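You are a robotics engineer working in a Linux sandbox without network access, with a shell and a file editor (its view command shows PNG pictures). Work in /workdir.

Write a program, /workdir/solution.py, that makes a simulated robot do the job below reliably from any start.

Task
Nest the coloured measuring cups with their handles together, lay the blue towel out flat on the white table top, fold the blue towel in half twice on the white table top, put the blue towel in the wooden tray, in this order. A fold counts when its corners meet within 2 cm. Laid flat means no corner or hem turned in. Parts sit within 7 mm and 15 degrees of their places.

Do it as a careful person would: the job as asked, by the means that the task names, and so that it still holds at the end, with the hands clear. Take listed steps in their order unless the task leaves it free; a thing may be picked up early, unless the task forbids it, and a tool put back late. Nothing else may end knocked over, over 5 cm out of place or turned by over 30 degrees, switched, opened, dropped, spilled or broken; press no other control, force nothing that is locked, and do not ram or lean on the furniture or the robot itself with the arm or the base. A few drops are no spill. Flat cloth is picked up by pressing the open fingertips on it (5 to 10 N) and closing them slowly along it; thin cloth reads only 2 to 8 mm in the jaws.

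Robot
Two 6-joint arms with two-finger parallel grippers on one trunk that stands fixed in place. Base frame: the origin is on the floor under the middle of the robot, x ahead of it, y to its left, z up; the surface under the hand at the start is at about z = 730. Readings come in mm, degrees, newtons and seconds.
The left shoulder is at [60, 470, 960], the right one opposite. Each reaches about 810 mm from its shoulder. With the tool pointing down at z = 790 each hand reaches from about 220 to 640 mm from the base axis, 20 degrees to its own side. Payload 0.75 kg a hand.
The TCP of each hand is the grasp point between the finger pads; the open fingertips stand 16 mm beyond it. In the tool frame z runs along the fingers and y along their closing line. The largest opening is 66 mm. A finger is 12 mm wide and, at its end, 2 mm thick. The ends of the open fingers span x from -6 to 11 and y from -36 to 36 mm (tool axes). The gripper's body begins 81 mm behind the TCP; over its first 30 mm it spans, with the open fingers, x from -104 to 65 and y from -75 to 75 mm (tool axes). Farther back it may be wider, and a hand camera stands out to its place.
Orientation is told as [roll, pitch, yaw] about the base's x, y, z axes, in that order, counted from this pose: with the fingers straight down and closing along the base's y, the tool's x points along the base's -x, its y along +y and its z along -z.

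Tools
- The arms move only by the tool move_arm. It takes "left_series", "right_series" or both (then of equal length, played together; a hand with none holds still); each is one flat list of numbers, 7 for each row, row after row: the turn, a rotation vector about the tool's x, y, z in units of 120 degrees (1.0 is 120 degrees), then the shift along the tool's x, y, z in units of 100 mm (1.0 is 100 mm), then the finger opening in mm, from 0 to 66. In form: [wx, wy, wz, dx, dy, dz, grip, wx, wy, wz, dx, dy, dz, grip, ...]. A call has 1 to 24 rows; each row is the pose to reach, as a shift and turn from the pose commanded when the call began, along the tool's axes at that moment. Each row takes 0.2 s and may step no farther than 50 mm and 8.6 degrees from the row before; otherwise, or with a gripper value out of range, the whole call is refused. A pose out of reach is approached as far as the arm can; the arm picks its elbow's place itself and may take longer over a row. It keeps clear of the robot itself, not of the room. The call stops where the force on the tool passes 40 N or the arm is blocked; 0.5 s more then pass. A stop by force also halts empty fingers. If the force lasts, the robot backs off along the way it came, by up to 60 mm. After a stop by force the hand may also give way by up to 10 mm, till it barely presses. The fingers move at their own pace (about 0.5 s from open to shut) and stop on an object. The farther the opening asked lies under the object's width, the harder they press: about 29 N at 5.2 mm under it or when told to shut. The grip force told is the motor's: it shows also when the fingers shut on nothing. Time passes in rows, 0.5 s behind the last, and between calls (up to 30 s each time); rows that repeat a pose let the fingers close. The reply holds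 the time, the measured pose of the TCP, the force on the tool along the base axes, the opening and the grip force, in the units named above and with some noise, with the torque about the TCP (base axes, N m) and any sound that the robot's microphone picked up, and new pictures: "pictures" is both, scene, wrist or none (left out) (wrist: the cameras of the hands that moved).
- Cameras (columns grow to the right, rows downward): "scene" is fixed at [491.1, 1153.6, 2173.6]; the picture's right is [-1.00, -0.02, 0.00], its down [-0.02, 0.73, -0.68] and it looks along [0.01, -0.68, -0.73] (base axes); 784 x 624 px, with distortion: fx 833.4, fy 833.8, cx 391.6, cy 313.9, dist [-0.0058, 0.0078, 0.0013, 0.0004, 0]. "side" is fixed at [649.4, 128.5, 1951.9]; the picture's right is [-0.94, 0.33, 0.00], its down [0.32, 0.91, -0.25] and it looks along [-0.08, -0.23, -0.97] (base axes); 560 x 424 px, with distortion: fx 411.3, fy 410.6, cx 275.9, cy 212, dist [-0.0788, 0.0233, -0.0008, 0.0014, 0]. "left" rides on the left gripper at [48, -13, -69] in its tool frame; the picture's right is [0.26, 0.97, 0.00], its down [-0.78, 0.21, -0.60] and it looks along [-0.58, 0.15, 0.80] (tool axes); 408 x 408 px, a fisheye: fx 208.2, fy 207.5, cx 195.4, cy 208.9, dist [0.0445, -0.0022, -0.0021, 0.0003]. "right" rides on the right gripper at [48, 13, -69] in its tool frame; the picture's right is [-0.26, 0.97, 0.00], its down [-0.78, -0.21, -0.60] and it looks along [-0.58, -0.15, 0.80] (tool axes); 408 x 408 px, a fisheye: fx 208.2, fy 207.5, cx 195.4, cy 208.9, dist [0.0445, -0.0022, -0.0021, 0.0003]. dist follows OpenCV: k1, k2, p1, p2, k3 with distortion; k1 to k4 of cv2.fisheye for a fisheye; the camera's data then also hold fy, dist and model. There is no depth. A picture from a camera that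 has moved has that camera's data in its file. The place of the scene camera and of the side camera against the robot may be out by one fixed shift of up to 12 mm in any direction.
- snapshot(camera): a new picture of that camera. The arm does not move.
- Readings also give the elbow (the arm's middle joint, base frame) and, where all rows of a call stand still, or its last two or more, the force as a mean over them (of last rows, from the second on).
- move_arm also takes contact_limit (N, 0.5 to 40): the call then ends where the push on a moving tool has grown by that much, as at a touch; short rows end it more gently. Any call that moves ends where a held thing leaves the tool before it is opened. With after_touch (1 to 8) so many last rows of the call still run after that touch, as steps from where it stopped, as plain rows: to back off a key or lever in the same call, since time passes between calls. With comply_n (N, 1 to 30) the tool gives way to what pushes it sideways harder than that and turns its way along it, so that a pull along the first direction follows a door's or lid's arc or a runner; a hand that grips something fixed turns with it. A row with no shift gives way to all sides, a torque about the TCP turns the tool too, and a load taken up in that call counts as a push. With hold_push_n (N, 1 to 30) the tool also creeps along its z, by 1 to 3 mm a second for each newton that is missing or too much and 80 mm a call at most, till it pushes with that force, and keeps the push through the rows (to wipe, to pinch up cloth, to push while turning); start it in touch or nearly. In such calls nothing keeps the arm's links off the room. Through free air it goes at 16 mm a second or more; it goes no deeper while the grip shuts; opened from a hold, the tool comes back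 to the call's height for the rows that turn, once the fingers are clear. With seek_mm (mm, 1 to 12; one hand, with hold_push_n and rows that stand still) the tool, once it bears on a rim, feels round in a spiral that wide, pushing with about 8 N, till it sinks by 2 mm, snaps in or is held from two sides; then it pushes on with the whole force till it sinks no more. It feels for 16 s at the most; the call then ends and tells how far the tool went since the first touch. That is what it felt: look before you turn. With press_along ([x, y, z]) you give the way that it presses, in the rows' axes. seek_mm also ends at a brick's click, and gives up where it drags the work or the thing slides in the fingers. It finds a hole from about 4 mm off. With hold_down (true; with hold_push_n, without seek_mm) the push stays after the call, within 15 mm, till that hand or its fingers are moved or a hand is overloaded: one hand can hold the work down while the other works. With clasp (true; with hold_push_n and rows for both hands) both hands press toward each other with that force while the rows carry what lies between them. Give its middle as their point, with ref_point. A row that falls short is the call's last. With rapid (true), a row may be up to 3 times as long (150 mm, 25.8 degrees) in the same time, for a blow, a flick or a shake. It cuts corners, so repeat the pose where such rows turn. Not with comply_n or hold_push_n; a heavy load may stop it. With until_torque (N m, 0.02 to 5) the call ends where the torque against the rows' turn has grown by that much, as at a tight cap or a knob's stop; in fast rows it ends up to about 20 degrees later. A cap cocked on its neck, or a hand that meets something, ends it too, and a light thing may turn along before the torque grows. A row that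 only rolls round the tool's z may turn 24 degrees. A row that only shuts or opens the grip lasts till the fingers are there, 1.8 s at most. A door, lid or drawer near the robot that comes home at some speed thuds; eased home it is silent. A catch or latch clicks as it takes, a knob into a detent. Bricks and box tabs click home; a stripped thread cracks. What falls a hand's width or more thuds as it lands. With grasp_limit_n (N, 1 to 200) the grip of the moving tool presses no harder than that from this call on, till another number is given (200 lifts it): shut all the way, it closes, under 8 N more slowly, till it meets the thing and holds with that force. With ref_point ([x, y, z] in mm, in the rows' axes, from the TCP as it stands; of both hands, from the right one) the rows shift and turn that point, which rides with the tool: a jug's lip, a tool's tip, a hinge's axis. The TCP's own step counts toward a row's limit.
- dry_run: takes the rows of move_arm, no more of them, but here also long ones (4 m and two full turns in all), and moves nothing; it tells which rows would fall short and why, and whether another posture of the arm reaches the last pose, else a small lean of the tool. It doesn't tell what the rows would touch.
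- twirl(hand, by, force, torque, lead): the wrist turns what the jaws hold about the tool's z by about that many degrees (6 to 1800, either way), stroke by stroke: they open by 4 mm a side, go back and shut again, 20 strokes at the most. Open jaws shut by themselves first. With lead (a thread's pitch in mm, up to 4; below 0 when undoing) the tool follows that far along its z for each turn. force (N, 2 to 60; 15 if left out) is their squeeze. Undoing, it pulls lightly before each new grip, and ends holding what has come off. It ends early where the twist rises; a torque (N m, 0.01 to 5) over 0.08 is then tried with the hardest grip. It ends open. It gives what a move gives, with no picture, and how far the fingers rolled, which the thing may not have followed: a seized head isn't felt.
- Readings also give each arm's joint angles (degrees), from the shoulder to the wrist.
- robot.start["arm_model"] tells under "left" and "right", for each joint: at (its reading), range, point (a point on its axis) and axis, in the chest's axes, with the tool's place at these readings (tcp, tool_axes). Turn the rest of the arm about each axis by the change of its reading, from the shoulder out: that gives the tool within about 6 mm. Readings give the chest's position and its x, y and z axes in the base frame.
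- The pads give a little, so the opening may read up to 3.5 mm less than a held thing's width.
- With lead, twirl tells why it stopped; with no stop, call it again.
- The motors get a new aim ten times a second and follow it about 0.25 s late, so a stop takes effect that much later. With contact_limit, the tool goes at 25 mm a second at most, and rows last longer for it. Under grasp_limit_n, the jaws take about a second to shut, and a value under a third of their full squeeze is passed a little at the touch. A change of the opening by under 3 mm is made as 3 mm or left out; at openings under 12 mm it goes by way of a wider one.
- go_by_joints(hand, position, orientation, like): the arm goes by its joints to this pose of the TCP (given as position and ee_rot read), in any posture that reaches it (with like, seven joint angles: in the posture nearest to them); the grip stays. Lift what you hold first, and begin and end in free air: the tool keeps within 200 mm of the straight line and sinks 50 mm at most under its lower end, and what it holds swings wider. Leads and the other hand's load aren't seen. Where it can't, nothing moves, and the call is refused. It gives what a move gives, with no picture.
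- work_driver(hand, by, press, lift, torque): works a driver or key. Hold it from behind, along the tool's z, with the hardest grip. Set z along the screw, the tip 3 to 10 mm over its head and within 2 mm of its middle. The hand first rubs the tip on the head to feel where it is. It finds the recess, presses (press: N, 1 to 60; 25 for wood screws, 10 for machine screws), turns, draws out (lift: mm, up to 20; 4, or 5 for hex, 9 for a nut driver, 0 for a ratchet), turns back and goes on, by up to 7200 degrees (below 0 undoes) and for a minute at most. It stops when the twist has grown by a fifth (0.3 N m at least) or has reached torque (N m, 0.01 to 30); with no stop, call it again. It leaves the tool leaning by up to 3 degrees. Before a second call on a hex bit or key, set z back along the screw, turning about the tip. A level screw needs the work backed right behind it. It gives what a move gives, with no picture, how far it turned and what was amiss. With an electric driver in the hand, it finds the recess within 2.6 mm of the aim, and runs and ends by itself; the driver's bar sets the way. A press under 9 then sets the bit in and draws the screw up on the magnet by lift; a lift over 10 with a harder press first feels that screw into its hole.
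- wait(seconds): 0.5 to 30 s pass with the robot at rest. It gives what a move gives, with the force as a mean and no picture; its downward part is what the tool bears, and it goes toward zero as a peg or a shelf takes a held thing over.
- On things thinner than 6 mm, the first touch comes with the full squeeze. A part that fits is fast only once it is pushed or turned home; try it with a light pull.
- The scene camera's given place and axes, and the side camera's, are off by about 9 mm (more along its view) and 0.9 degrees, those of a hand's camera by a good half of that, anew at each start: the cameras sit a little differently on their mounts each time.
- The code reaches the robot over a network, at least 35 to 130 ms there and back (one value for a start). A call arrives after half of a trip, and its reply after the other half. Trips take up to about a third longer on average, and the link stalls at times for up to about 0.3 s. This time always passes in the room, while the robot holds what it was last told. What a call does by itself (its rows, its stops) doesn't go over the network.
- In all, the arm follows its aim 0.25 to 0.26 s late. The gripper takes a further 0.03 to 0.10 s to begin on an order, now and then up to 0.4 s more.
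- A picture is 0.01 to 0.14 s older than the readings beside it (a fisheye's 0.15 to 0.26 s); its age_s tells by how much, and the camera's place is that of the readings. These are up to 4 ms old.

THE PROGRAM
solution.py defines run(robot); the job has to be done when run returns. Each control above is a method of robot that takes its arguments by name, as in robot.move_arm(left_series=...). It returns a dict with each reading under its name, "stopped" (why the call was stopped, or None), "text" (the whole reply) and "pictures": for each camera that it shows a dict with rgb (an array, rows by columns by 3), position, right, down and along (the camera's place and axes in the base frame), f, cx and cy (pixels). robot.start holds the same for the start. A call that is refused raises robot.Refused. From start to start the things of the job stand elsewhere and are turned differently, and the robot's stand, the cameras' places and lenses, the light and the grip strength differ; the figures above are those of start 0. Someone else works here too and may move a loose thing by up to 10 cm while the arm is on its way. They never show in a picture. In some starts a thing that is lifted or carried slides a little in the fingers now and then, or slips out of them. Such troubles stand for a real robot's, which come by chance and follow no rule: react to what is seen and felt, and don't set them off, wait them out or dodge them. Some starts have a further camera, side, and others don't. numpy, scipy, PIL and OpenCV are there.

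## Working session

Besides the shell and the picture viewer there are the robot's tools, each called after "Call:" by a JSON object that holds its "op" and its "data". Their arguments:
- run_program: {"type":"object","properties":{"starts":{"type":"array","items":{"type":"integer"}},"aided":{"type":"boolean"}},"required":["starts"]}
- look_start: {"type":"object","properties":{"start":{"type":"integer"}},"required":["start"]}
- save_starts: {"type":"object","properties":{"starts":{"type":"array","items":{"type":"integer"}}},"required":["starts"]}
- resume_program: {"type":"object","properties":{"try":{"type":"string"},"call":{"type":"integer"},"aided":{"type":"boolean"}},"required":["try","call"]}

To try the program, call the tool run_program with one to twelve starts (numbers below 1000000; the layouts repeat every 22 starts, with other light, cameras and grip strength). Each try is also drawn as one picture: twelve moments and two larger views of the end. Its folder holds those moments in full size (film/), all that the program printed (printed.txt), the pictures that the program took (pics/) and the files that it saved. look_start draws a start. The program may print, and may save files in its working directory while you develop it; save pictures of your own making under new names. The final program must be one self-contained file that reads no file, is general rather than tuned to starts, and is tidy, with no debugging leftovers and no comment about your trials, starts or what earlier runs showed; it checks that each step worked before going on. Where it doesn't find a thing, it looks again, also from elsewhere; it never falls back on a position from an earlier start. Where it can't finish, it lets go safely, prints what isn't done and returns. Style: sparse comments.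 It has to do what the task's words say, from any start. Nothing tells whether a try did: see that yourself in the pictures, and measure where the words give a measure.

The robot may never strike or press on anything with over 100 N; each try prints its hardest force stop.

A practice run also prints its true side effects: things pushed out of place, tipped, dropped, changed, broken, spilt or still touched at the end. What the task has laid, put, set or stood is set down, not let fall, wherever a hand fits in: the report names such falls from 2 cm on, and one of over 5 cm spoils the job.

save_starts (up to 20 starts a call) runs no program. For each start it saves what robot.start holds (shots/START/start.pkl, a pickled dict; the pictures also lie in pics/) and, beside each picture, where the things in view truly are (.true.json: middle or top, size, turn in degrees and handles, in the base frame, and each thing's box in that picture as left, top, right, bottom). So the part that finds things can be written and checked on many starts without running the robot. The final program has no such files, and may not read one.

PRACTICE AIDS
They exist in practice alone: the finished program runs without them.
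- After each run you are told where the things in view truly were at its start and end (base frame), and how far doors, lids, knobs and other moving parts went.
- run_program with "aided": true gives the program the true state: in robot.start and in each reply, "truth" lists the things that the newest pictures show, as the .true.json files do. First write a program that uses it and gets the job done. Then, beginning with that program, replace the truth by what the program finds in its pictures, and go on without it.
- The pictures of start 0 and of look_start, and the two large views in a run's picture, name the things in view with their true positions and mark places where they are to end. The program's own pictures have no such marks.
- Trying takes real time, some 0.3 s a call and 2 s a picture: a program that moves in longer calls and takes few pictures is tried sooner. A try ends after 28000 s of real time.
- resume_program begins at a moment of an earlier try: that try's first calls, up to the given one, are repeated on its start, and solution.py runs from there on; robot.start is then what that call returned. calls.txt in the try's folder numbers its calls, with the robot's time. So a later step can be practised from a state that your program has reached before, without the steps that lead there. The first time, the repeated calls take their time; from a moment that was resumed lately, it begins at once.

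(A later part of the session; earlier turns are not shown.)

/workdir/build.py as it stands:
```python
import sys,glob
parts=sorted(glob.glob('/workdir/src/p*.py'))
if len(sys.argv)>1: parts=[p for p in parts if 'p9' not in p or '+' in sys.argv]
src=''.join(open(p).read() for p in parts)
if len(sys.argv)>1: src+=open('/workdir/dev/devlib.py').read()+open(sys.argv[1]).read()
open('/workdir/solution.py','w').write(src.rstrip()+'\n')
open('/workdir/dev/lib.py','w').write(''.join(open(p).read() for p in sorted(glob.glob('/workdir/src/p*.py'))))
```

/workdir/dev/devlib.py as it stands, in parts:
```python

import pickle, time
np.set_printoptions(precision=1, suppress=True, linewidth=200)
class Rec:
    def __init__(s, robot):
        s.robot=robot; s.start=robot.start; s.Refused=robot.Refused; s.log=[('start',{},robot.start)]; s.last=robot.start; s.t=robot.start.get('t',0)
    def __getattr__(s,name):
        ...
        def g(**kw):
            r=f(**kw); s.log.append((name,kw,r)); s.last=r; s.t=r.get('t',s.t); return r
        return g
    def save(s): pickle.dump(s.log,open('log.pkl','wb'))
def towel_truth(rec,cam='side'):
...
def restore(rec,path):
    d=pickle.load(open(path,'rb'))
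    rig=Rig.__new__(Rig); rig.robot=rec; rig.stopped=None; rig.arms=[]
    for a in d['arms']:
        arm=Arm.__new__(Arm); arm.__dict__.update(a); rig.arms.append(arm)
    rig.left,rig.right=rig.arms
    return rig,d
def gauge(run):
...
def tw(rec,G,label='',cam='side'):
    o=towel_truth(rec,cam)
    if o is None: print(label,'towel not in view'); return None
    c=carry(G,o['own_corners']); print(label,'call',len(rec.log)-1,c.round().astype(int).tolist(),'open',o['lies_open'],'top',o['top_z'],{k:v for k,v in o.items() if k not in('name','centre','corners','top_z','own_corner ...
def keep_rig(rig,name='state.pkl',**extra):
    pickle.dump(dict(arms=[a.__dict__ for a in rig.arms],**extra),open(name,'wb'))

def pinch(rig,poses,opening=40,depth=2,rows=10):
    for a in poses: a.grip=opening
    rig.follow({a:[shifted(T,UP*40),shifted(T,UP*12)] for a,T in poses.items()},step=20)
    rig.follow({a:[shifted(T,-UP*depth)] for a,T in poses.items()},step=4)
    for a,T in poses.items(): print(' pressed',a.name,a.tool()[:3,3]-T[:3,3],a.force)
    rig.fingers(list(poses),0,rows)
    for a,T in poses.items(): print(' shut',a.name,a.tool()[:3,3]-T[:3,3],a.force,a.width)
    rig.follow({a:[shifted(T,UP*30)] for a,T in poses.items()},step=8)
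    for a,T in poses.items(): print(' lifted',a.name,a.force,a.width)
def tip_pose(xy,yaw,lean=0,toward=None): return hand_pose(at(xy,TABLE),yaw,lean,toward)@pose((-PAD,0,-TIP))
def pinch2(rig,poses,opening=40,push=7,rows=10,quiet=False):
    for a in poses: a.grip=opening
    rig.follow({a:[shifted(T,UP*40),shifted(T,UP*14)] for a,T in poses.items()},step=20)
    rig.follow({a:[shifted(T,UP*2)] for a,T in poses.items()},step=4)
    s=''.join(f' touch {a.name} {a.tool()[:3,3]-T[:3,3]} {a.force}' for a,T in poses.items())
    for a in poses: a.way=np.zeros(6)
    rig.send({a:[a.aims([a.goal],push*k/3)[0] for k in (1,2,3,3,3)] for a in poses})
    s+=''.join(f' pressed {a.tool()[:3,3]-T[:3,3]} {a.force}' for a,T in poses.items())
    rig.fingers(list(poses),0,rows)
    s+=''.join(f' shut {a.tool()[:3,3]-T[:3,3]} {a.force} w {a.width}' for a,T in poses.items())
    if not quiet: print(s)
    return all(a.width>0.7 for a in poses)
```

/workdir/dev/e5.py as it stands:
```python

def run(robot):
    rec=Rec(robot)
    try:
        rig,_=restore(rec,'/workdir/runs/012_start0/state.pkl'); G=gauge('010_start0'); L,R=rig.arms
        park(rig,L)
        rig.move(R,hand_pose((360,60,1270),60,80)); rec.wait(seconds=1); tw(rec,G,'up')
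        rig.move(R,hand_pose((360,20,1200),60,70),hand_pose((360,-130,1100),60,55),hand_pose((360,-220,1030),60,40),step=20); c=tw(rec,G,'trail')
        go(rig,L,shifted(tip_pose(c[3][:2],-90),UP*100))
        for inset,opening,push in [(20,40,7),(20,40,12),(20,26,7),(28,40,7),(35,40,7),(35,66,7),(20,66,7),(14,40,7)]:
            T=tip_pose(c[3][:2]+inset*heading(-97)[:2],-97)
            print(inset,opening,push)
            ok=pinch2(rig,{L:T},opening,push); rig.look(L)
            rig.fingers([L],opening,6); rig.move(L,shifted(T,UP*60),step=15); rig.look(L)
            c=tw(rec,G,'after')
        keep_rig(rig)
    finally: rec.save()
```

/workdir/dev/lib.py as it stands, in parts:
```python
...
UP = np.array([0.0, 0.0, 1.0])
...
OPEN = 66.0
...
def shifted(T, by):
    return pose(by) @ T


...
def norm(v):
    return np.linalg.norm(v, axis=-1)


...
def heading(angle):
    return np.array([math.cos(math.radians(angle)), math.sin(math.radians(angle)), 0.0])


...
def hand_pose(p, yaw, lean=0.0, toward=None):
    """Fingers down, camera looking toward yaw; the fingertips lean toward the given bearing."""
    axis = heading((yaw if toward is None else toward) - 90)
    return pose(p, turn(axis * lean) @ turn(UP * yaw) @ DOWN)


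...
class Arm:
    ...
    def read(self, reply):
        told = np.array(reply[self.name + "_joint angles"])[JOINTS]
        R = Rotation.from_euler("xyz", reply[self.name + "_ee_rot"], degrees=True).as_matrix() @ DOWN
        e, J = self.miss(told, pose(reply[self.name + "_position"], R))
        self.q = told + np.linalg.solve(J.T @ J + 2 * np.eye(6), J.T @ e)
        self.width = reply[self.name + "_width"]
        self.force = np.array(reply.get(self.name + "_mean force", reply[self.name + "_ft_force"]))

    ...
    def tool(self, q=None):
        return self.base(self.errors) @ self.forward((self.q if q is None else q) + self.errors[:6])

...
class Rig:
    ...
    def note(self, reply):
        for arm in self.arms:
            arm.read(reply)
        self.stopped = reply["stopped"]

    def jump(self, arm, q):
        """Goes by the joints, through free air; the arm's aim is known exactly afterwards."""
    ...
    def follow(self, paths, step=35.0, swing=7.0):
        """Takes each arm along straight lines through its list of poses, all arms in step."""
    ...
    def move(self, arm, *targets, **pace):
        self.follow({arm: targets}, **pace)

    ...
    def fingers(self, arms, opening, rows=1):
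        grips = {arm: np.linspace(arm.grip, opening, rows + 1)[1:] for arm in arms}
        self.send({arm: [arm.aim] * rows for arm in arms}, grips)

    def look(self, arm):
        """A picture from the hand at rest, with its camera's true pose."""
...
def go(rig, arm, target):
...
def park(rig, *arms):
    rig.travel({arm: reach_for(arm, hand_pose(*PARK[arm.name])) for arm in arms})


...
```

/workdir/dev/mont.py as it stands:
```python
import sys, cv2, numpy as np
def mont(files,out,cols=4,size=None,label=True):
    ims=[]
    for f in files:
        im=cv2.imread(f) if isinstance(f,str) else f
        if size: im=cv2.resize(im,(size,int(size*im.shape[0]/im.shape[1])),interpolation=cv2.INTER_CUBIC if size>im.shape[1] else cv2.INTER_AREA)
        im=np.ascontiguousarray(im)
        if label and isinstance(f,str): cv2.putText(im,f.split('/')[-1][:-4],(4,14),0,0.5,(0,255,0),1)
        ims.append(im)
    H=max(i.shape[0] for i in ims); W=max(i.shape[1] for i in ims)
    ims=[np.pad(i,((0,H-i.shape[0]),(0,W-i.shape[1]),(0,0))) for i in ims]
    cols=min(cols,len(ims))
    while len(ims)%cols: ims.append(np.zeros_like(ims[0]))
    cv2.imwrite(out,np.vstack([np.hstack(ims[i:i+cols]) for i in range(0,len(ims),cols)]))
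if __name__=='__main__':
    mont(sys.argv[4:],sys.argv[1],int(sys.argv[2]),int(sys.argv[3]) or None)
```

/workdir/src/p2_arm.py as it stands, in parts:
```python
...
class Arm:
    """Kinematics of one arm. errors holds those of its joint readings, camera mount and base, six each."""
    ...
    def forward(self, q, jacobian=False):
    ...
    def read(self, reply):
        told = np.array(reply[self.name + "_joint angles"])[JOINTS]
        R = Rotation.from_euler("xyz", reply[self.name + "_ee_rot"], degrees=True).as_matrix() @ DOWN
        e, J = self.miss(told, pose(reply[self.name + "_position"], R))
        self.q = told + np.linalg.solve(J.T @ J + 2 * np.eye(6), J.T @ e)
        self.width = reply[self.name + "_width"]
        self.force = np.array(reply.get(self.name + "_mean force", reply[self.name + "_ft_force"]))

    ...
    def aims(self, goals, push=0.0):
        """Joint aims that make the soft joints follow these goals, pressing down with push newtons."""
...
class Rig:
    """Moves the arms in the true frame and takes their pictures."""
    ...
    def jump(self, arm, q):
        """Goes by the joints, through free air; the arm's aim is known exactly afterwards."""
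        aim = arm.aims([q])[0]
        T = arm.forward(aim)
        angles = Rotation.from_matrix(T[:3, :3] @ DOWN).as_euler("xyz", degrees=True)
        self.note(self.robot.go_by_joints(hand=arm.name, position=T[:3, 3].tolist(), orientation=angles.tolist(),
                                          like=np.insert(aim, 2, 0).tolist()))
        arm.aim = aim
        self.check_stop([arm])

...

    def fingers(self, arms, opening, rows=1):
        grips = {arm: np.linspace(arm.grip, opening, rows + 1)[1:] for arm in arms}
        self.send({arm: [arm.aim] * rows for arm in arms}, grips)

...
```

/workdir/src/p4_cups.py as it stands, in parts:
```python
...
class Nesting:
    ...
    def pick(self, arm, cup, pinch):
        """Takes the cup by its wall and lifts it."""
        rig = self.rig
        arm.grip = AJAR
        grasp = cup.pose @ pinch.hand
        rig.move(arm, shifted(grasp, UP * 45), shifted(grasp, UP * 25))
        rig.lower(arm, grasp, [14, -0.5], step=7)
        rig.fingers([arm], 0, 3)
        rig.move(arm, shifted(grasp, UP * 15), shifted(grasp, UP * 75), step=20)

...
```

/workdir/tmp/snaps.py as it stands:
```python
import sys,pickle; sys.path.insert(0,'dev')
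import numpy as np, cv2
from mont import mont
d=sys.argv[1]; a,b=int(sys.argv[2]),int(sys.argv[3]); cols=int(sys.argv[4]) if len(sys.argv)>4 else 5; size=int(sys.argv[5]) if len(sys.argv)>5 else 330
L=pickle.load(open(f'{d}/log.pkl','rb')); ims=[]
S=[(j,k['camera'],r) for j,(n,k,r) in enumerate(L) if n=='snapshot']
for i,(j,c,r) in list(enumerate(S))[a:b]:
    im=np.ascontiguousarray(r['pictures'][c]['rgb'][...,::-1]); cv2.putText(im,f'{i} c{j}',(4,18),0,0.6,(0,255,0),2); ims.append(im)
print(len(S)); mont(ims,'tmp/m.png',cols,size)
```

```bash
cd /workdir && python3 - <<'E'
s=open('dev/devlib.py').read()
s=s.replace("r=f(**kw); s.log.append","t0=time.time(); r=f(**kw); r['wall']=time.time()-t0; s.log.append")
s=s.replace("def save(s): pickle","def save(s): print('wall',round(sum(r.get('wall',0) for _,_,r in s.log[1:])),'pics',round(sum(r.get('wall',0) for n,_,r in s.log[1:] if n=='snapshot')),'sim',round(s.t-s.start['t'])); pickle")
s=s.replace("""    rig.fingers(list(poses),0,rows)
    s+=""","""    try: rig.fingers(list(poses),0,rows)
    except Trouble as e: s+=' '+str(e)[14:50]
    s+=""")
open('dev/devlib.py','w').write(s)
s=open('dev/e5.py').read()
s=s.replace("rig.fingers([L],opening,6); rig.move(L,shifted(T,UP*60),step=15); rig.look(L)","rig.fingers([L],opening,6); rig.move(L,shifted(T,UP*60),step=15); rig.jump(L,L.goal); rig.look(L)")
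s=s.replace("[(20,40,7),(20,40,12),(20,26,7),(28,40,7),(35,40,7),(35,66,7),(20,66,7),(14,40,7)]","[(20,40,7),(20,40,12),(20,26,7),(28,40,7),(35,40,7),(35,66,7),(20,66,7)]")
open('dev/e5.py','w').write(s)
E
python3 build.py dev/e5.py
```

```text
(no output)
```

Call:
{"op": "resume_program", "data": {"try": "012_start0", "call": 291, "aided": true}}

```text
start 0: the program crashed; ended at 482 s after 68 calls; force stops 0; side effects: checked towel is still touched; picture: runs/015_start0/film.png
truly, at the start (base frame, mm): plastic measure middle [636.0, 111.0, 753.0], turned 6.0 degrees; plastic measure middle [681.0, -105.0, 753.0], turned 37.0 degrees; plastic measure middle [308.0, 231.0, 753.0], turned -155.0 degrees; plastic measure middle [350.0, 98.0, 752.0], turned 174.0 degrees; plastic measure middle [545.0, 270.0, 752.0], turned 146.0 degrees; plastic measure middle [519.0, -9.0, 752.0], turned -3.0 degrees; plastic measure middle [337.0, -41.0, 751.0], turned 172.0 degrees; blue towel middle [505.0, -223.0, 758.0], its own corners [[544.0, -225.0, 731.0], [477.0, -349.0, 731.0], [553.0, -265.0, 731.0], [487.0, -93.0, 731.0]], 18% lying open; white table top top [595.0, -190.0, 730.0], turned 90.0 degrees; wooden tray top [555.0, -499.0, 736.0], turned -93.0 degrees
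truly, at the end (base frame, mm): plastic measure middle [452.0, 262.0, 753.0], turned 81.0 degrees; plastic measure middle [448.0, 263.0, 757.0], turned 85.0 degrees; plastic measure middle [450.0, 265.0, 761.0], turned 82.0 degrees; plastic measure middle [452.0, 267.0, 764.0], turned 79.0 degrees; plastic measure middle [452.0, 270.0, 768.0], turned 79.0 degrees; plastic measure middle [453.0, 270.0, 771.0], turned 79.0 degrees; plastic measure middle [451.0, 272.0, 775.0], turned 81.0 degrees; blue towel middle [395.0, -134.0, 801.0], its own corners [[275.0, -80.0, 731.0], [357.0, -230.0, 1012.0], [384.0, -176.0, 749.0], [465.0, 59.0, 733.0]], 30% lying open; white table top top [595.0, -190.0, 730.0], turned 90.0 degrees; wooden tray top [555.0, -499.0, 736.0], turned -93.0 degrees; wooden tray middle [555.0, -499.0, 745.0], turned -93.0 degrees
up call 4 [[308, 109, 859], [360, 61, 1257], [352, 55, 1002], [431, 85, 766]] open 0.13 top 1265.0 
trail call 6 [[283, -66, 731], [354, -229, 1011], [382, -174, 749], [420, 46, 731]] open 0.28 top 1011.0 
20 40 7
 touch left [ 0.4 -0.5  2.8] [-5.7  7.2  2.5] pressed [ 0.6 -0.9  2.4] [ 3.1 -4.1  7.8] stopped in row 9 (left hand): the he shut [-0.3  0.9  2.5] [ 0.4 -0.1  7.2] w 3.6
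after call 19 [[282, -67, 731], [353, -229, 1012], [381, -175, 749], [428, 48, 731]] open 0.28 top 1012.0 
20 40 12
 touch left [ 3.4 -2.4  4.3] [ 1.9 -2.2  0.8] pressed [ 1.4 -0.5  1.9] [ 6.8 -8.  10.2] stopped in row 8 (left hand): the he shut [-0.8  0.5  2.4] [ 1.9 -1.5 11.6] w 7.8
after call 31 [[279, -71, 731], [353, -229, 1012], [381, -175, 750], [433, 51, 731]] open 0.29 top 1012.0 
20 26 7
 touch left [ 1.6 -0.4  2.9] [-3.1  3.4  2.3] pressed [0.5 0.5 2.4] [-3.6  4.2  4.5] shut [0.9 0.3 2.3] [ 0.3 -0.2  6.5] w 1.6
after call 43 [[278, -71, 731], [353, -229, 1012], [380, -175, 750], [434, 50, 731]] open 0.29 top 1012.0 
28 40 7
 touch left [ 1.3 -2.1  4.3] [-1.8  2.6  3.1] pressed [-1.1  0.4  2.7] [-5.4  5.9  4.4] shut [-0.6  0.6  2.6] [-1.   1.3  4.6] w 2.3
after call 55 [[273, -77, 731], [353, -229, 1012], [381, -174, 749], [446, 55, 738]] open 0.29 top 1012.0 
35 40 7
 touch left [ 2.2 -0.7  3.1] [-4.4  5.9  2.6] pressed [0.  1.6 2.4] [ 1.7 -2.1  5.7] shut [-0.7  1.3  2.5] [-4.   4.9  3.7] w 2.1
after call 67 [[271, -80, 731], [353, -229, 1012], [380, -175, 749], [461, 60, 734]] open 0.3 top 1012.0 
35 66 7
wall 242 pics 19 sim 96
Traceback (most recent call last):
  File "solution.py", line 1013, in run
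    ok=pinch2(rig,{L:T},opening,push); rig.look(L)
  File "solution.py", line 991, in pinch2
    rig.follow({a:[shifted(T,UP*2)] for a,T in poses.items()},step=4)
    ~~~~~~~~~~^^^^^^^^^^^^^^^^^^^^^^^^^^^^^^^^^^^^^^^^^^^^^^^^^^^^^^^
  File "solution.py", line 327, in follow
    raise Trouble(f"the {arm.name} hand cannot reach {T[:3, 3].round()}")
<run_path>.Trouble: the left hand cannot reach [456.  22. 746.]
```

```bash
cd /workdir && python3 tmp/snaps.py runs/015_start0 2 17 3 480; python3 - <<'E'
import pickle
L=pickle.load(open('/workdir/runs/015_start0/log.pkl','rb'))
t=L[0][2]['t']
for n,k,r in L[1:22]:
    print(n,len(k.get('left_series',k.get('right_series',[])))//7,round(r.get('t',t)-t,1),round(r['wall'],1)); t=r.get('t',t)
E
```

```text
17
move_arm 17 4.0 9.8
move_arm 7 2.1 5.2
wait 0 1.6 4.1
snapshot 0 0.0 1.1
move_arm 21 5.3 12.3
snapshot 0 0.0 1.0
move_arm 10 2.7 5.6
move_arm 6 1.9 3.6
move_arm 4 1.5 3.1
move_arm 5 1.6 3.1
move_arm 10 3.2 7.4
wait 0 1.1 2.4
snapshot 0 0.0 1.1
move_arm 6 2.0 4.7
move_arm 4 1.5 3.6
go_by_joints 0 0.8 2.0
wait 0 1.2 2.5
snapshot 0 0.0 1.0
snapshot 0 0.0 1.0
move_arm 4 1.7 2.8
move_arm 4 1.5 2.8
```

View /workdir/tmp/m.png

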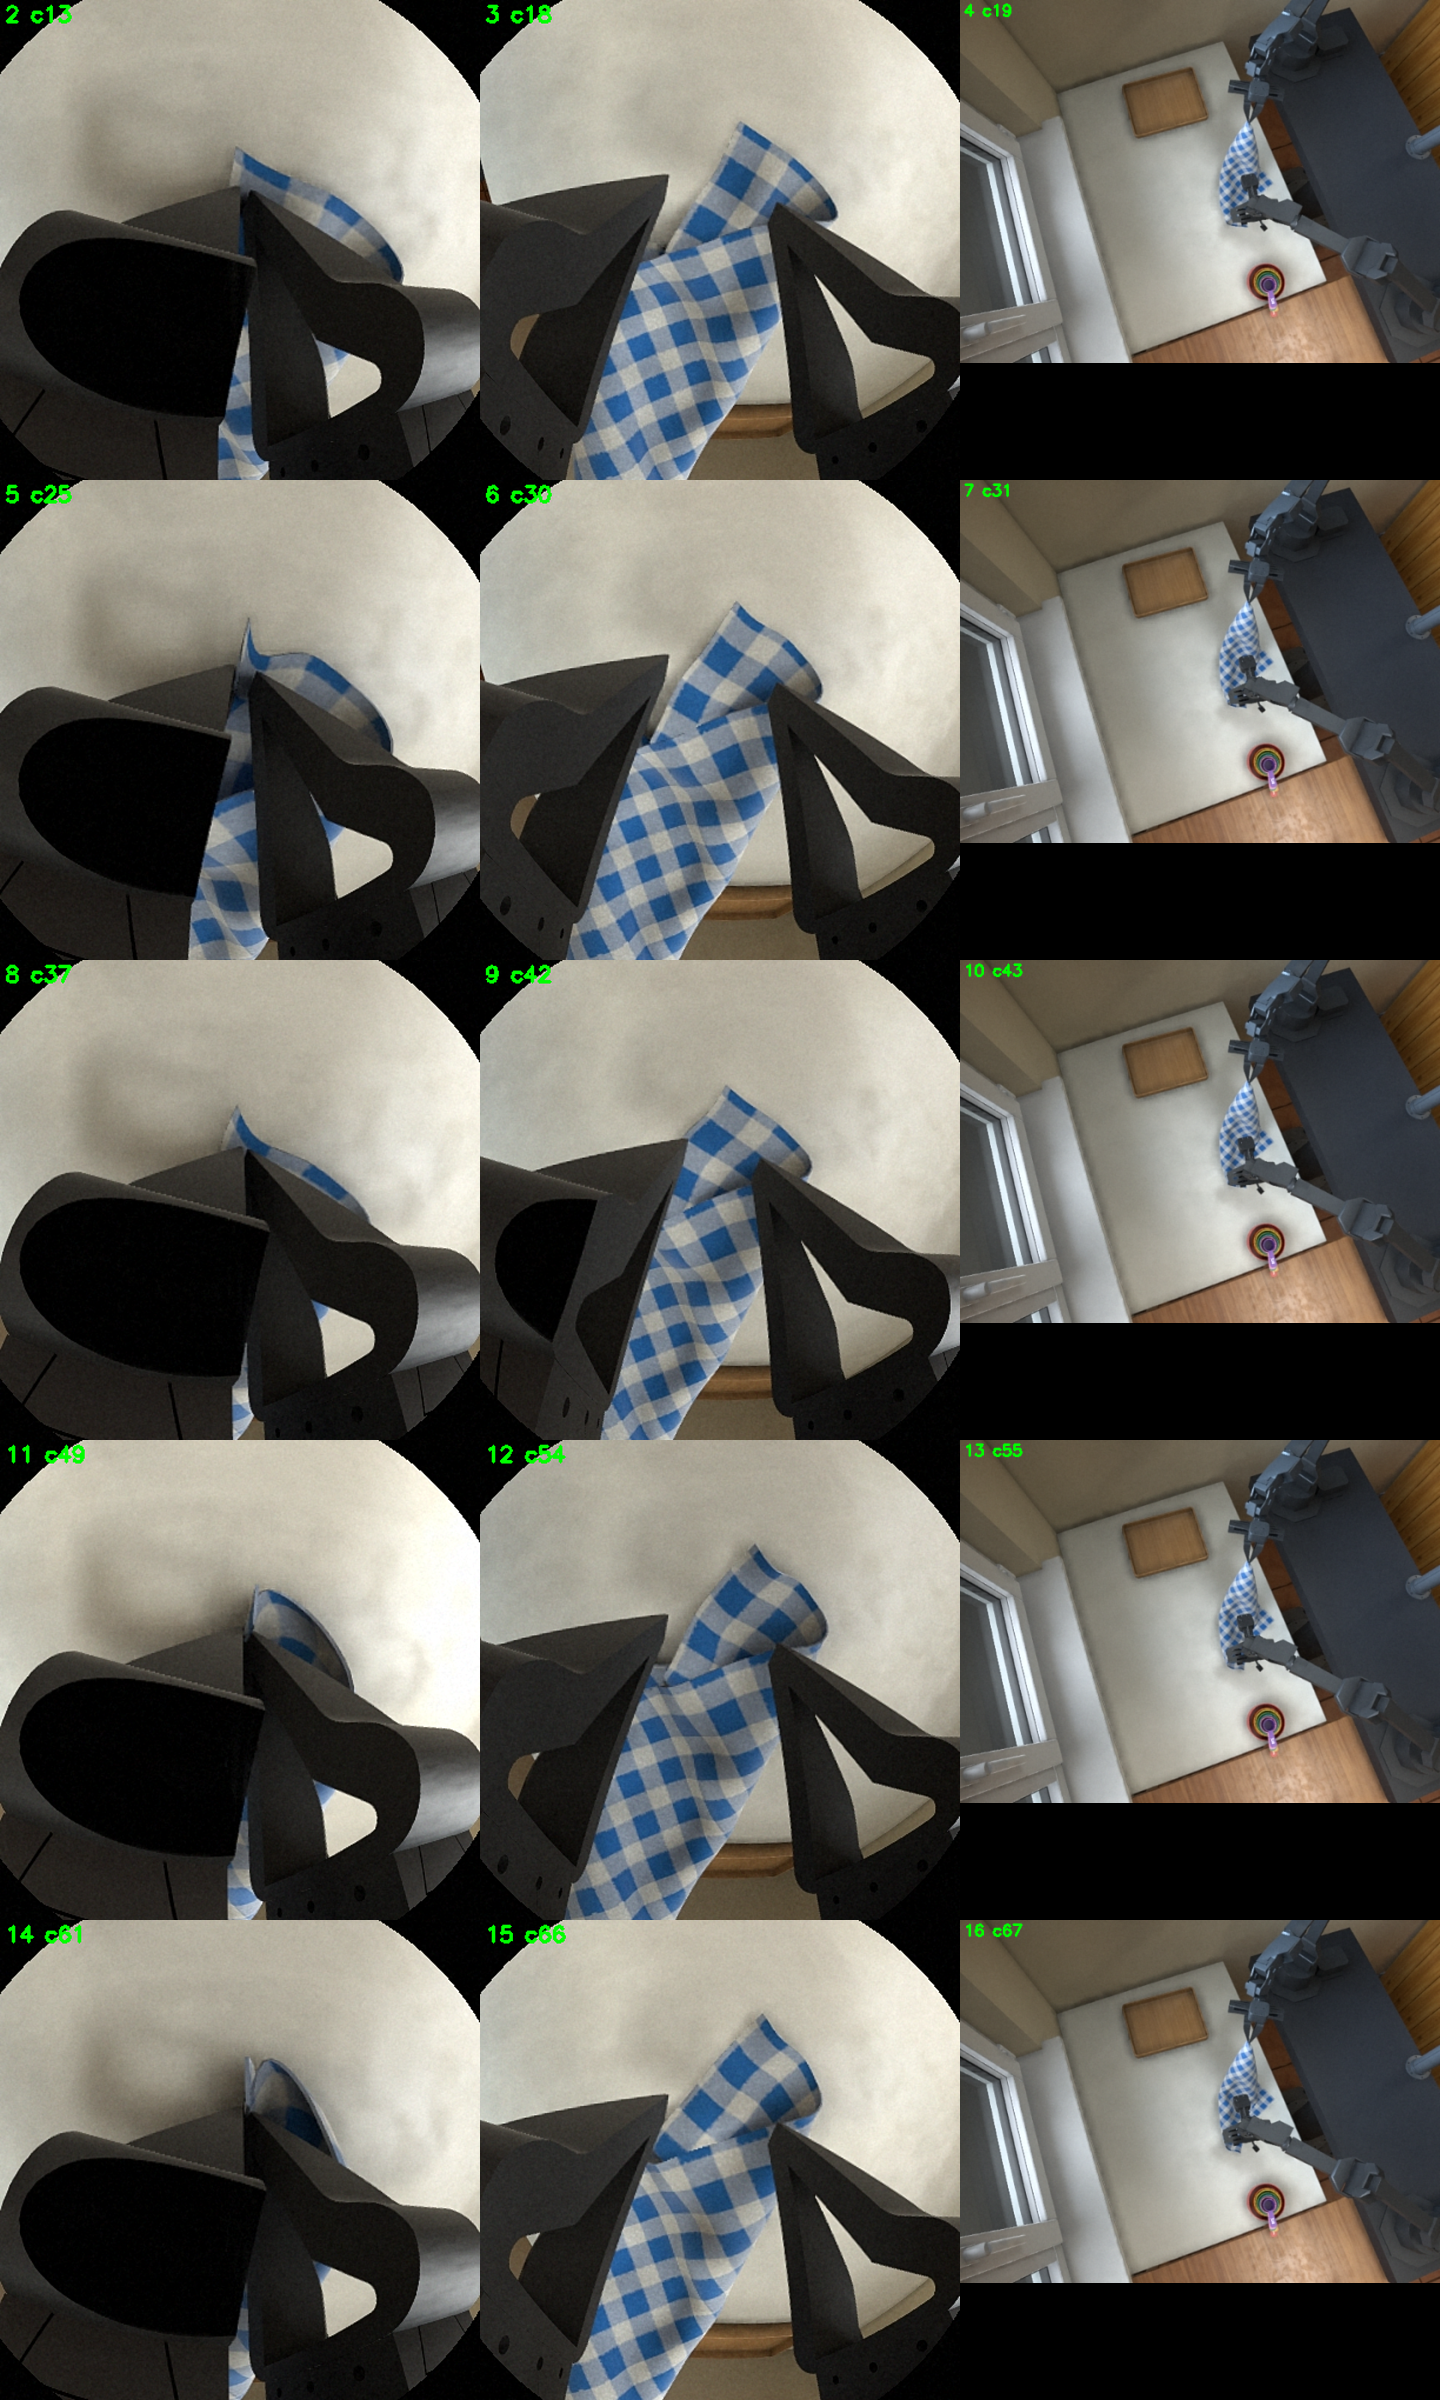

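```bash
cd /workdir && cat > dev/e5.py <<'E'

def run(robot):
    rec=Rec(robot)
    try:
        rig,_=restore(rec,'/workdir/runs/012_start0/state.pkl'); G=gauge('010_start0'); L,R=rig.arms
        park(rig,L)
        rig.move(R,hand_pose((360,60,1270),60,80)); rec.wait(seconds=1); tw(rec,G,'up')
        rig.move(R,hand_pose((360,20,1200),60,70),hand_pose((360,-130,1100),60,55),hand_pose((360,-220,1030),60,40),step=20); c=tw(rec,G,'trail')
        T=tip_pose(c[3][:2]+25*heading(-90)[:2],-90)
        go(rig,L,shifted(T,UP*60))
        pinch2(rig,{L:T},30); rig.move(L,shifted(T,UP*50),step=12)
        for w in (400,440,455,470):
            rig.follow({L:[hand_pose((330,-50+w/2,1020),-90,30)],R:[hand_pose((330,-50-w/2,1020),90,30)]},step=25); rig.note(rec.wait(seconds=0.5))
            print(w,L.force,R.force,norm(L.tool()[:3,3]-R.tool()[:3,3]),L.width,R.width)
        tw(rec,G,'stretched'); rec.snapshot(camera='scene'); rig.look(L); rig.look(R)
        keep_rig(rig)
    finally: rec.save()
E
python3 build.py dev/e5.py
```

```text
(no output)
```

Call:
{"op": "resume_program", "data": {"try": "012_start0", "call": 291, "aided": true}}

```text
start 0: the program ran to its end; ended at 430 s after 26 calls; force stops 0; side effects: checked towel is still touched; picture: runs/016_start0/film.png
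truly, at the start (base frame, mm): plastic measure middle [636.0, 111.0, 753.0], turned 6.0 degrees; plastic measure middle [681.0, -105.0, 753.0], turned 37.0 degrees; plastic measure middle [308.0, 231.0, 753.0], turned -155.0 degrees; plastic measure middle [350.0, 98.0, 752.0], turned 174.0 degrees; plastic measure middle [545.0, 270.0, 752.0], turned 146.0 degrees; plastic measure middle [519.0, -9.0, 752.0], turned -3.0 degrees; plastic measure middle [337.0, -41.0, 751.0], turned 172.0 degrees; blue towel middle [505.0, -223.0, 758.0], its own corners [[544.0, -225.0, 731.0], [477.0, -349.0, 731.0], [553.0, -265.0, 731.0], [487.0, -93.0, 731.0]], 18% lying open; white table top top [595.0, -190.0, 730.0], turned 90.0 degrees; wooden tray top [555.0, -499.0, 736.0], turned -93.0 degrees
truly, at the end (base frame, mm): plastic measure middle [452.0, 262.0, 753.0], turned 81.0 degrees; plastic measure middle [448.0, 263.0, 757.0], turned 85.0 degrees; plastic measure middle [450.0, 265.0, 761.0], turned 82.0 degrees; plastic measure middle [452.0, 267.0, 764.0], turned 79.0 degrees; plastic measure middle [452.0, 270.0, 768.0], turned 79.0 degrees; plastic measure middle [453.0, 270.0, 771.0], turned 79.0 degrees; plastic measure middle [451.0, 272.0, 775.0], turned 81.0 degrees; blue towel middle [372.0, -181.0, 798.0], its own corners [[274.0, -93.0, 731.0], [333.0, -299.0, 1004.0], [364.0, -209.0, 749.0], [418.0, 3.0, 731.0]], 31% lying open; white table top top [595.0, -190.0, 730.0], turned 90.0 degrees; wooden tray top [555.0, -499.0, 736.0], turned -93.0 degrees; wooden tray middle [555.0, -499.0, 745.0], turned -93.0 degrees
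up call 4 [[308, 109, 859], [360, 61, 1257], [352, 55, 1002], [431, 85, 766]] open 0.13 top 1265.0 
trail call 6 [[283, -66, 731], [354, -229, 1011], [382, -174, 749], [420, 46, 731]] open 0.28 top 1011.0 
 touch left [ 0.1 -2.1  3.4] [-3.1  3.7  1.8] pressed [-0.7 -1.1  2.6] [ 1.5 -2.5  7. ] shut [-0.8  0.6  2.5] [-3.5  4.6  5.6] w 1.8
400 [ 4.8 -4.7  0.6] [-4.9 -1.3 -2.1] 401.3166640497445 0.0 1.8
440 [ 5.2 -4.5  0.7] [5.8 2.8 0. ] 441.54529495553453 0.0 1.8
455 [ 4.7 -4.2  0.2] [6.  2.6 0.4] 456.1461198985417 0.0 1.8
470 [ 4.7 -3.9  0.3] [6.  2.4 0.2] 471.533781182058 0.0 1.8
stretched call 21 [[270, -93, 731], [330, -298, 1004], [360, -208, 749], [414, 4, 731]] open 0.31 top 1004.0 
wall 118 pics 7 sim 44
```

```bash
cd /workdir; python3 tmp/snaps.py runs/016_start0 2 17 2 700; tail -1 runs/016_start0/calls.txt
```

```text
6
317 429.6 s snapshot
```

View /workdir/tmp/m.png

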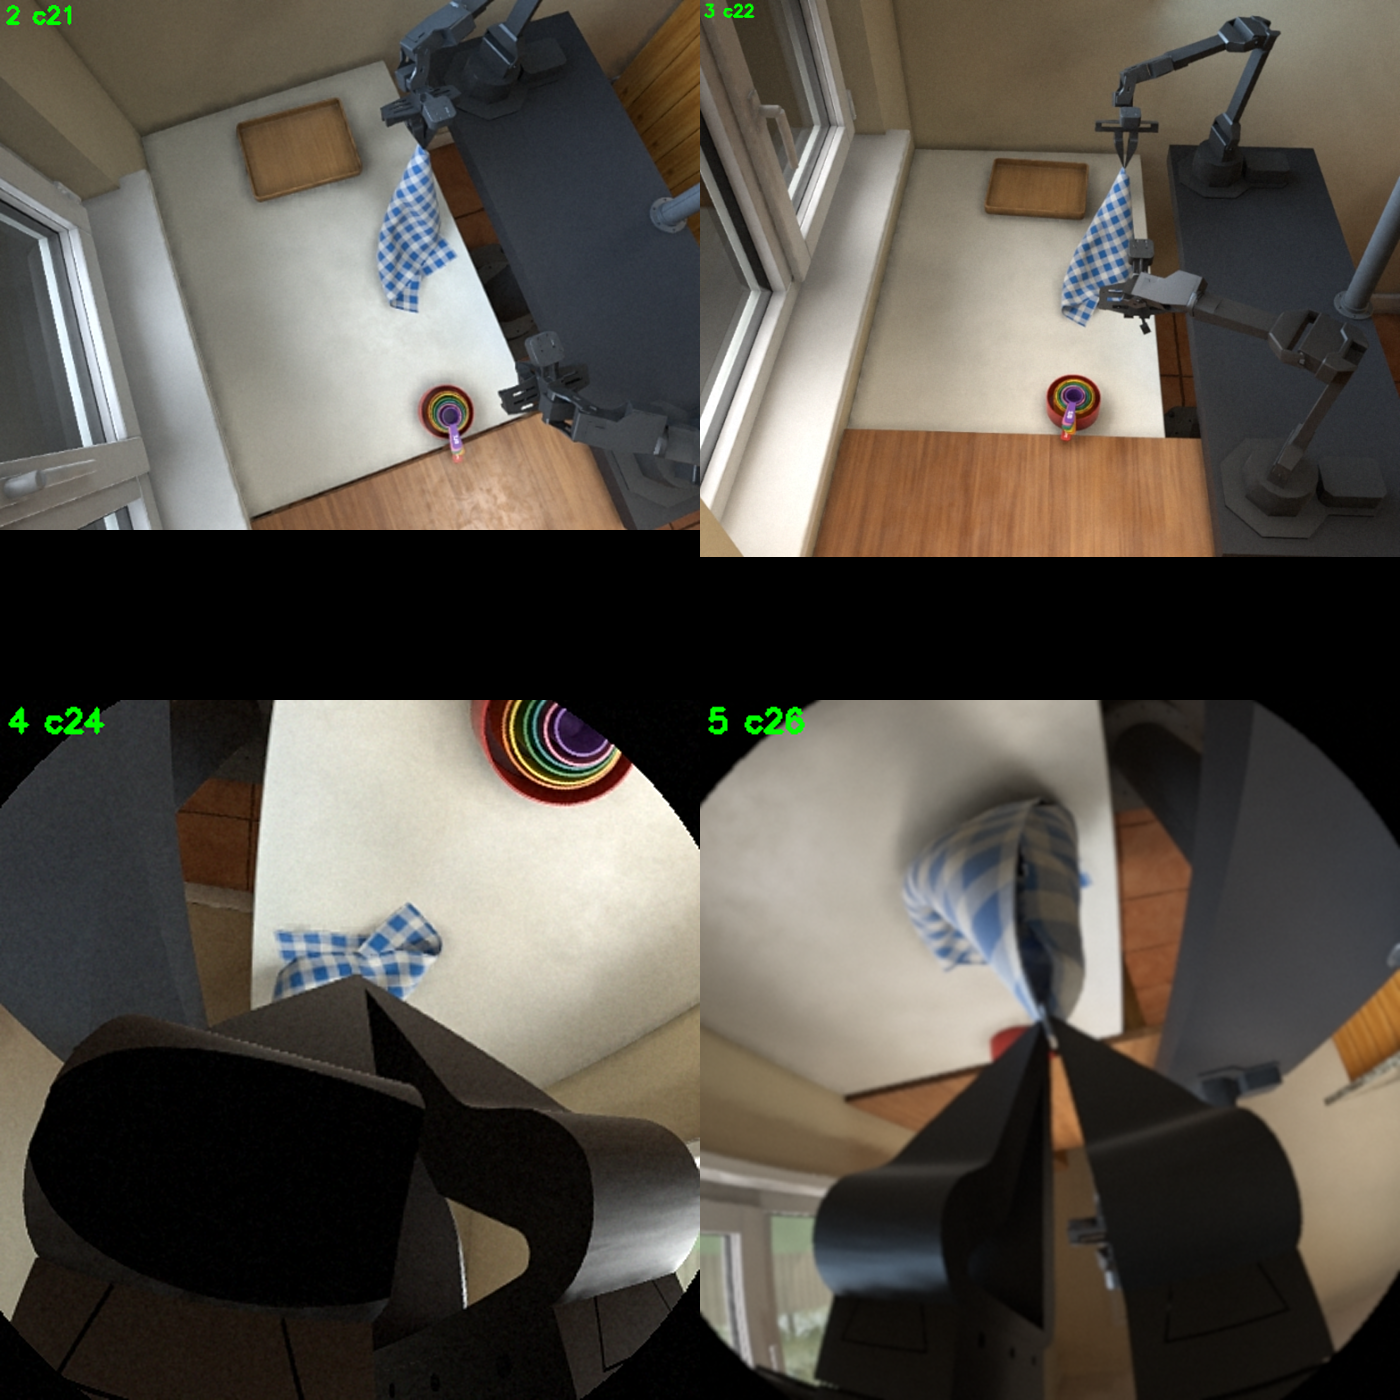

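```bash
cd /workdir; cat > tmp/lg.py <<'E'
import pickle,sys
L=pickle.load(open(f'/workdir/runs/{sys.argv[1]}/log.pkl','rb'))
for i,(n,k,r) in list(enumerate(L))[int(sys.argv[2]):int(sys.argv[3])]:
    if 'left_width' in r: print(i,n,len(k.get('left_series',k.get('right_series',[])))//7,r['t'],*[f"| {h[0]} {r[h+'_position']} w {r[h+'_width']} g {r[h+'_grasp_force']} f {r[h+'_ft_force']}" for h in ('left','right')],r.get('stopped') or '')
E
python3 tmp/lg.py 016_start0 7 16; python3 tmp/lg.py 015_start0 33 62 | cut -c1-90; python3 tmp/lg.py 011_start0 16 26
```

```text
7 move_arm 11 401.9 | l [421.3, 14.8, 803.9] w 65.8 g 0.1 f [-8.4, 9.9, 0.0] | r [365.1, -223.3, 1033.0] w 1.8 g 17.5 f [4.2, 2.4, -0.5] 
8 move_arm 3 403.2 | l [420.8, 15.9, 758.5] w 29.6 g 0.0 f [1.1, -1.5, 2.1] | r [364.9, -223.3, 1033.0] w 1.8 g 17.6 f [4.2, 2.7, 0.2] 
9 move_arm 4 404.6 | l [423.0, 13.3, 748.2] w 29.6 g 0.1 f [-3.1, 3.7, 1.8] | r [364.8, -223.4, 1033.1] w 1.8 g 18.3 f [4.0, 2.7, -1.7] 
10 move_arm 5 406.3 | l [422.2, 14.3, 747.4] w 29.9 g 0.5 f [-2.0, 2.5, 5.8] | r [364.6, -223.4, 1033.2] w 1.8 g 18.2 f [4.1, 2.9, -1.6] 
11 move_arm 10 414.7 | l [422.1, 15.9, 747.3] w 1.8 g 0.0 f [-5.4, 6.7, 4.8] | r [364.1, -223.5, 1033.9] w 1.8 g 18.0 f [2.1, 0.8, -0.8] 
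12 move_arm 5 416.4 | l [422.1, 14.9, 794.3] w 0.0 g 22.8 f [-1.6, -0.3, -4.0] | r [364.0, -223.5, 1034.1] w 1.8 g 17.8 f [2.2, 1.3, -1.6] 
13 move_arm 12 419.5 | l [334.9, 148.2, 1023.8] w 0.0 g 23.2 f [4.4, -4.4, -0.4] | r [335.2, -248.6, 1029.8] w 1.8 g 18.0 f [-5.4, -1.7, -2.1] 
14 wait 0 420.8 | l [334.5, 148.6, 1023.8] w 0.0 g 23.0 f [4.2, -4.1, 0.4] | r [335.4, -248.6, 1030.0] w 1.8 g 17.9 f [-5.6, -1.7, -2.3] 
15 move_arm 1 421.6 | l [335.8, 167.8, 1024.3] w 0.0 g 23.0 f [4.7, -3.1, -0.5] | r [336.0, -267.8, 1024.2] w 1.8 g 18.0 f [5.7, 2.3, 0.1] 
33 move_arm 4 435.6 | l [435.0, 25.2, 747.9] w 25.7 g 0.0 f [-3.1, 3.4, 2.3] | r [364.2, -
34 move_arm 5 437.2 | l [433.8, 26.1, 747.3] w 26.0 g 0.6 f [-3.7, 5.9, 4.6] | r [364.2, -
35 move_arm 10 445.1 | l [434.3, 25.9, 747.2] w 1.6 g 0.1 f [0.0, -0.3, 6.6] | r [364.2, -
36 wait 0 446.2 | l [434.2, 25.9, 747.2] w 1.6 g 0.0 f [-1.9, 0.1, 6.3] | r [364.2, -223.2
38 move_arm 6 448.1 | l [432.9, 25.4, 747.2] w 26.0 g 0.1 f [3.8, -6.6, 8.8] | r [364.2, -
39 move_arm 4 449.6 | l [433.1, 24.2, 805.5] w 26.5 g 0.0 f [-0.5, -0.3, -2.3] | r [364.2,
40 go_by_joints 0 450.4 | l [433.2, 24.1, 806.0] w 26.5 g 0.0 f [2.9, -3.4, -3.3] | r [364
41 wait 0 451.6 | l [433.2, 23.8, 806.6] w 26.5 g 0.1 f [3.5, -3.6, -4.0] | r [364.2, -223
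44 move_arm 4 453.5 | l [431.6, 17.6, 757.1] w 40.3 g 0.1 f [-0.9, 0.2, 2.3] | r [364.2, -
45 move_arm 4 455.0 | l [434.6, 14.5, 749.2] w 40.3 g 0.1 f [-1.8, 2.6, 3.1] | r [364.2, -
46 move_arm 5 456.6 | l [432.2, 16.9, 747.5] w 40.6 g 0.3 f [-7.3, 8.5, 3.1] | r [364.2, -
47 move_arm 10 459.3 | l [432.7, 17.1, 747.4] w 2.3 g 20.0 f [-2.2, 0.7, 6.1] | r [364.2, 
48 wait 0 460.4 | l [432.7, 17.1, 747.4] w 2.3 g 19.6 f [-0.2, -0.1, 7.2] | r [364.2, -223
50 move_arm 6 463.0 | l [432.3, 16.7, 747.2] w 40.0 g 0.0 f [5.9, -7.6, 8.6] | r [364.2, -
51 move_arm 4 464.4 | l [432.5, 15.9, 802.9] w 40.6 g 0.1 f [1.1, -1.5, -3.6] | r [364.2, 
52 go_by_joints 0 465.3 | l [433.0, 15.3, 806.3] w 40.6 g 0.1 f [-1.0, 0.5, -3.2] | r [364
53 wait 0 466.5 | l [432.9, 15.0, 807.1] w 40.6 g 0.0 f [0.4, 0.2, -3.2] | r [364.2, -223.
56 move_arm 4 468.2 | l [443.9, 16.0, 758.4] w 40.6 g 0.0 f [1.1, -1.9, 2.5] | r [364.3, -
57 move_arm 4 469.7 | l [446.7, 13.9, 748.1] w 40.6 g 0.1 f [-4.4, 5.9, 2.6] | r [364.3, -
58 move_arm 5 471.3 | l [444.5, 16.2, 747.3] w 40.6 g 0.1 f [-7.9, 8.3, 3.1] | r [364.3, -
59 move_arm 10 474.0 | l [443.7, 15.9, 747.4] w 2.1 g 17.3 f [-9.1, 9.3, 3.2] | r [364.3, 
60 wait 0 475.1 | l [443.7, 15.8, 747.4] w 2.1 g 17.2 f [-7.3, 8.2, 3.5] | r [364.3, -223.
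17 move_arm 4 347.7 | l [299.4, 326.0, 999.4] w 65.8 g 0.0 f [1.6, -1.0, -0.5] | r [481.8, -323.0, 757.7] w 40.3 g 0.1 f [-0.1, 0.6, 3.3] 
18 move_arm 4 349.1 | l [299.2, 326.3, 999.6] w 65.8 g 0.1 f [1.6, -1.3, -0.2] | r [485.7, -321.2, 747.8] w 40.3 g 0.1 f [-6.5, -1.4, 7.9] 
19 move_arm 10 352.9 | l [299.1, 326.3, 999.8] w 65.8 g 0.0 f [1.0, -1.1, -0.6] | r [488.6, -320.2, 748.0] w 2.1 g 18.5 f [-3.5, -2.6, 7.7] 
20 move_arm 4 354.3 | l [299.1, 326.3, 999.8] w 65.8 g 0.0 f [1.6, -0.3, -0.6] | r [481.0, -322.4, 772.4] w 2.1 g 18.2 f [-0.5, -0.9, -3.7] 
21 wait 0 355.4 | l [299.1, 326.3, 999.9] w 65.8 g 0.0 f [2.3, -1.0, -0.2] | r [481.6, -322.4, 773.0] w 2.1 g 18.1 f [1.1, 1.6, -3.9] 
24 move_arm 3 357.0 | l [299.1, 326.3, 999.9] w 65.8 g 0.0 f [1.1, -0.7, 0.0] | r [481.6, -323.9, 843.0] w 2.1 g 17.8 f [-0.2, 0.4, -4.9] 
25 wait 0 358.1 | l [299.1, 326.3, 1000.0] w 65.8 g 0.0 f [1.1, -0.6, 0.1] | r [482.3, -323.9, 843.5] w 2.1 g 17.6 f [0.4, 0.3, -4.3] 
```

```bash
cd /workdir && python3 - <<'E'
s=open('src/p2_arm.py').read()
s=s.replace("""        aim = arm.aims([q])[0]
        T = arm.forward(aim)""","""        arm.aim = arm.aims([q])[0]
        T = arm.forward(arm.aim)""").replace("like=np.insert(aim, 2, 0).tolist()))\n        arm.aim = aim\n","like=np.insert(arm.aim, 2, 0).tolist()))\n")
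s=s.replace("""    def fingers(self, arms, opening, rows=1):
        grips""","""    def fingers(self, arms, opening, step=OPEN):
        rows = max(1, int(min(abs(arm.grip - opening) for arm in arms) / step))
        grips""")
s=s.replace("""        self.width = reply[self.name + "_width"]
""","""        self.width, self.squeeze = reply[self.name + "_width"], reply[self.name + "_grasp_force"]
""")
open('src/p2_arm.py','w').write(s)
s=open('src/p4_cups.py').read()
s=s.replace("rig.fingers([arm], 0, 3)","rig.fingers([arm], 0, 7)")
open('src/p4_cups.py','w').write(s)
s=open('dev/devlib.py').read()
s=s.replace("r['wall']=time.time()-t0;","r['wall']=time.time()-t0; r['arms']=copy.deepcopy([a.__dict__ for a in s.rig.arms]) if s.rig else None;").replace("import pickle, time","import pickle, time, copy").replace("s.robot=robot;","s.rig=None; s.robot=robot;")
s=s.replace("    rig.left,rig.right=rig.arms\n","    rig.left,rig.right=rig.arms; rec.rig=rig\n")
s=s.replace("try: rig.fingers(list(poses),0,rows)","try: rig.fingers(list(poses),0,5)").replace("w {a.width}'","w {a.width} g {a.squeeze}'")
s+='''
def resume(rec,run,call):
    """call: number in calls.txt of that run"""
    log=pickle.load(open(f'/workdir/runs/{run}/log.pkl','rb'))
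    total=int(open(f'/workdir/runs/{run}/calls.txt').read().strip().split('\\n')[-1].split()[0]); i=call-(total-(len(log)-1)); assert i>0
    rig=Rig.__new__(Rig); rig.robot=rec; rig.stopped=None; rig.arms=[]
    for a in log[i][2]['arms']:
        arm=Arm.__new__(Arm); arm.__dict__.update(a); rig.arms.append(arm)
    rig.left,rig.right=rig.arms; rec.rig=rig; rec.base=call
    if 'left_width' in log[i][2]: rig.note(log[i][2])
    return rig
'''
s=s.replace("print(label,'call',len(rec.log)-1,","print(label,'call',len(rec.log)-1+rec.base,").replace("s.rig=None;","s.rig=None; s.base=0;")
open('dev/devlib.py','w').write(s)
s=open('dev/e5.py').read()
s=s.replace("L,R=rig.arms\n","L,R=rig.arms; rec.base=291\n").replace("for w in (400,440,455,470):","for w in (420,450,465):").replace("; rig.note(rec.wait(seconds=0.5))","").replace("; rec.wait(seconds=1); tw(rec,G,'up')","")
open('dev/e5.py','w').write(s)
E
python3 build.py dev/e5.py
```

```text
(no output)
```

Call:
{"op": "resume_program", "data": {"try": "012_start0", "call": 291, "aided": true}}

```text
start 0: the program crashed; ended at 397 s after 4 calls; force stops 0; side effects: checked towel is still touched; picture: runs/017_start0/film.png
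truly, at the start (base frame, mm): plastic measure middle [636.0, 111.0, 753.0], turned 6.0 degrees; plastic measure middle [681.0, -105.0, 753.0], turned 37.0 degrees; plastic measure middle [308.0, 231.0, 753.0], turned -155.0 degrees; plastic measure middle [350.0, 98.0, 752.0], turned 174.0 degrees; plastic measure middle [545.0, 270.0, 752.0], turned 146.0 degrees; plastic measure middle [519.0, -9.0, 752.0], turned -3.0 degrees; plastic measure middle [337.0, -41.0, 751.0], turned 172.0 degrees; blue towel middle [505.0, -223.0, 758.0], its own corners [[544.0, -225.0, 731.0], [477.0, -349.0, 731.0], [553.0, -265.0, 731.0], [487.0, -93.0, 731.0]], 18% lying open; white table top top [595.0, -190.0, 730.0], turned 90.0 degrees; wooden tray top [555.0, -499.0, 736.0], turned -93.0 degrees
truly, at the end (base frame, mm): plastic measure middle [452.0, 262.0, 753.0], turned 81.0 degrees; plastic measure middle [448.0, 263.0, 757.0], turned 85.0 degrees; plastic measure middle [450.0, 265.0, 761.0], turned 82.0 degrees; plastic measure middle [452.0, 267.0, 764.0], turned 79.0 degrees; plastic measure middle [452.0, 270.0, 768.0], turned 79.0 degrees; plastic measure middle [453.0, 270.0, 771.0], turned 79.0 degrees; plastic measure middle [451.0, 272.0, 775.0], turned 81.0 degrees; blue towel middle [395.0, -122.0, 807.0], its own corners [[335.0, -99.0, 732.0], [358.0, -229.0, 1012.0], [383.0, -172.0, 760.0], [478.0, 20.0, 731.0]], 24% lying open; white table top top [595.0, -190.0, 730.0], turned 90.0 degrees; wooden tray top [555.0, -499.0, 736.0], turned -93.0 degrees; wooden tray middle [555.0, -499.0, 745.0], turned -93.0 degrees
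trail call 295 [[331, -99, 732], [354, -228, 1012], [379, -171, 760], [474, 21, 731]] open 0.24 top 1012.0 
wall 23 pics 1 sim 11
Traceback (most recent call last):
  File "solution.py", line 1021, in run
    go(rig,L,shifted(T,UP*60))
    ~~^^^^^^^^^^^^^^^^^^^^^^^^
  File "solution.py", line 694, in go
    raise Trouble(f"the {arm.name} hand cannot reach {target[:3, 3].round()}")
<run_path>.Trouble: the left hand cannot reach [474.  -7. 804.]
```

```bash
cd /workdir; python3 tmp/snaps.py runs/017_start0 1 17 2 600; tail -1 runs/017_start0/calls.txt
```

```text
1
295 397.1 s snapshotTraceback (most recent call last):
  File "/workdir/tmp/snaps.py", line 9, in <module>
    print(len(S)); mont(ims,'tmp/m.png',cols,size)
                   ~~~~^^^^^^^^^^^^^^^^^^^^^^^^^^^
  File "/workdir/dev/mont.py", line 10, in mont
    H=max(i.shape[0] for i in ims); W=max(i.shape[1] for i in ims)
ValueError: max() iterable argument is empty
```

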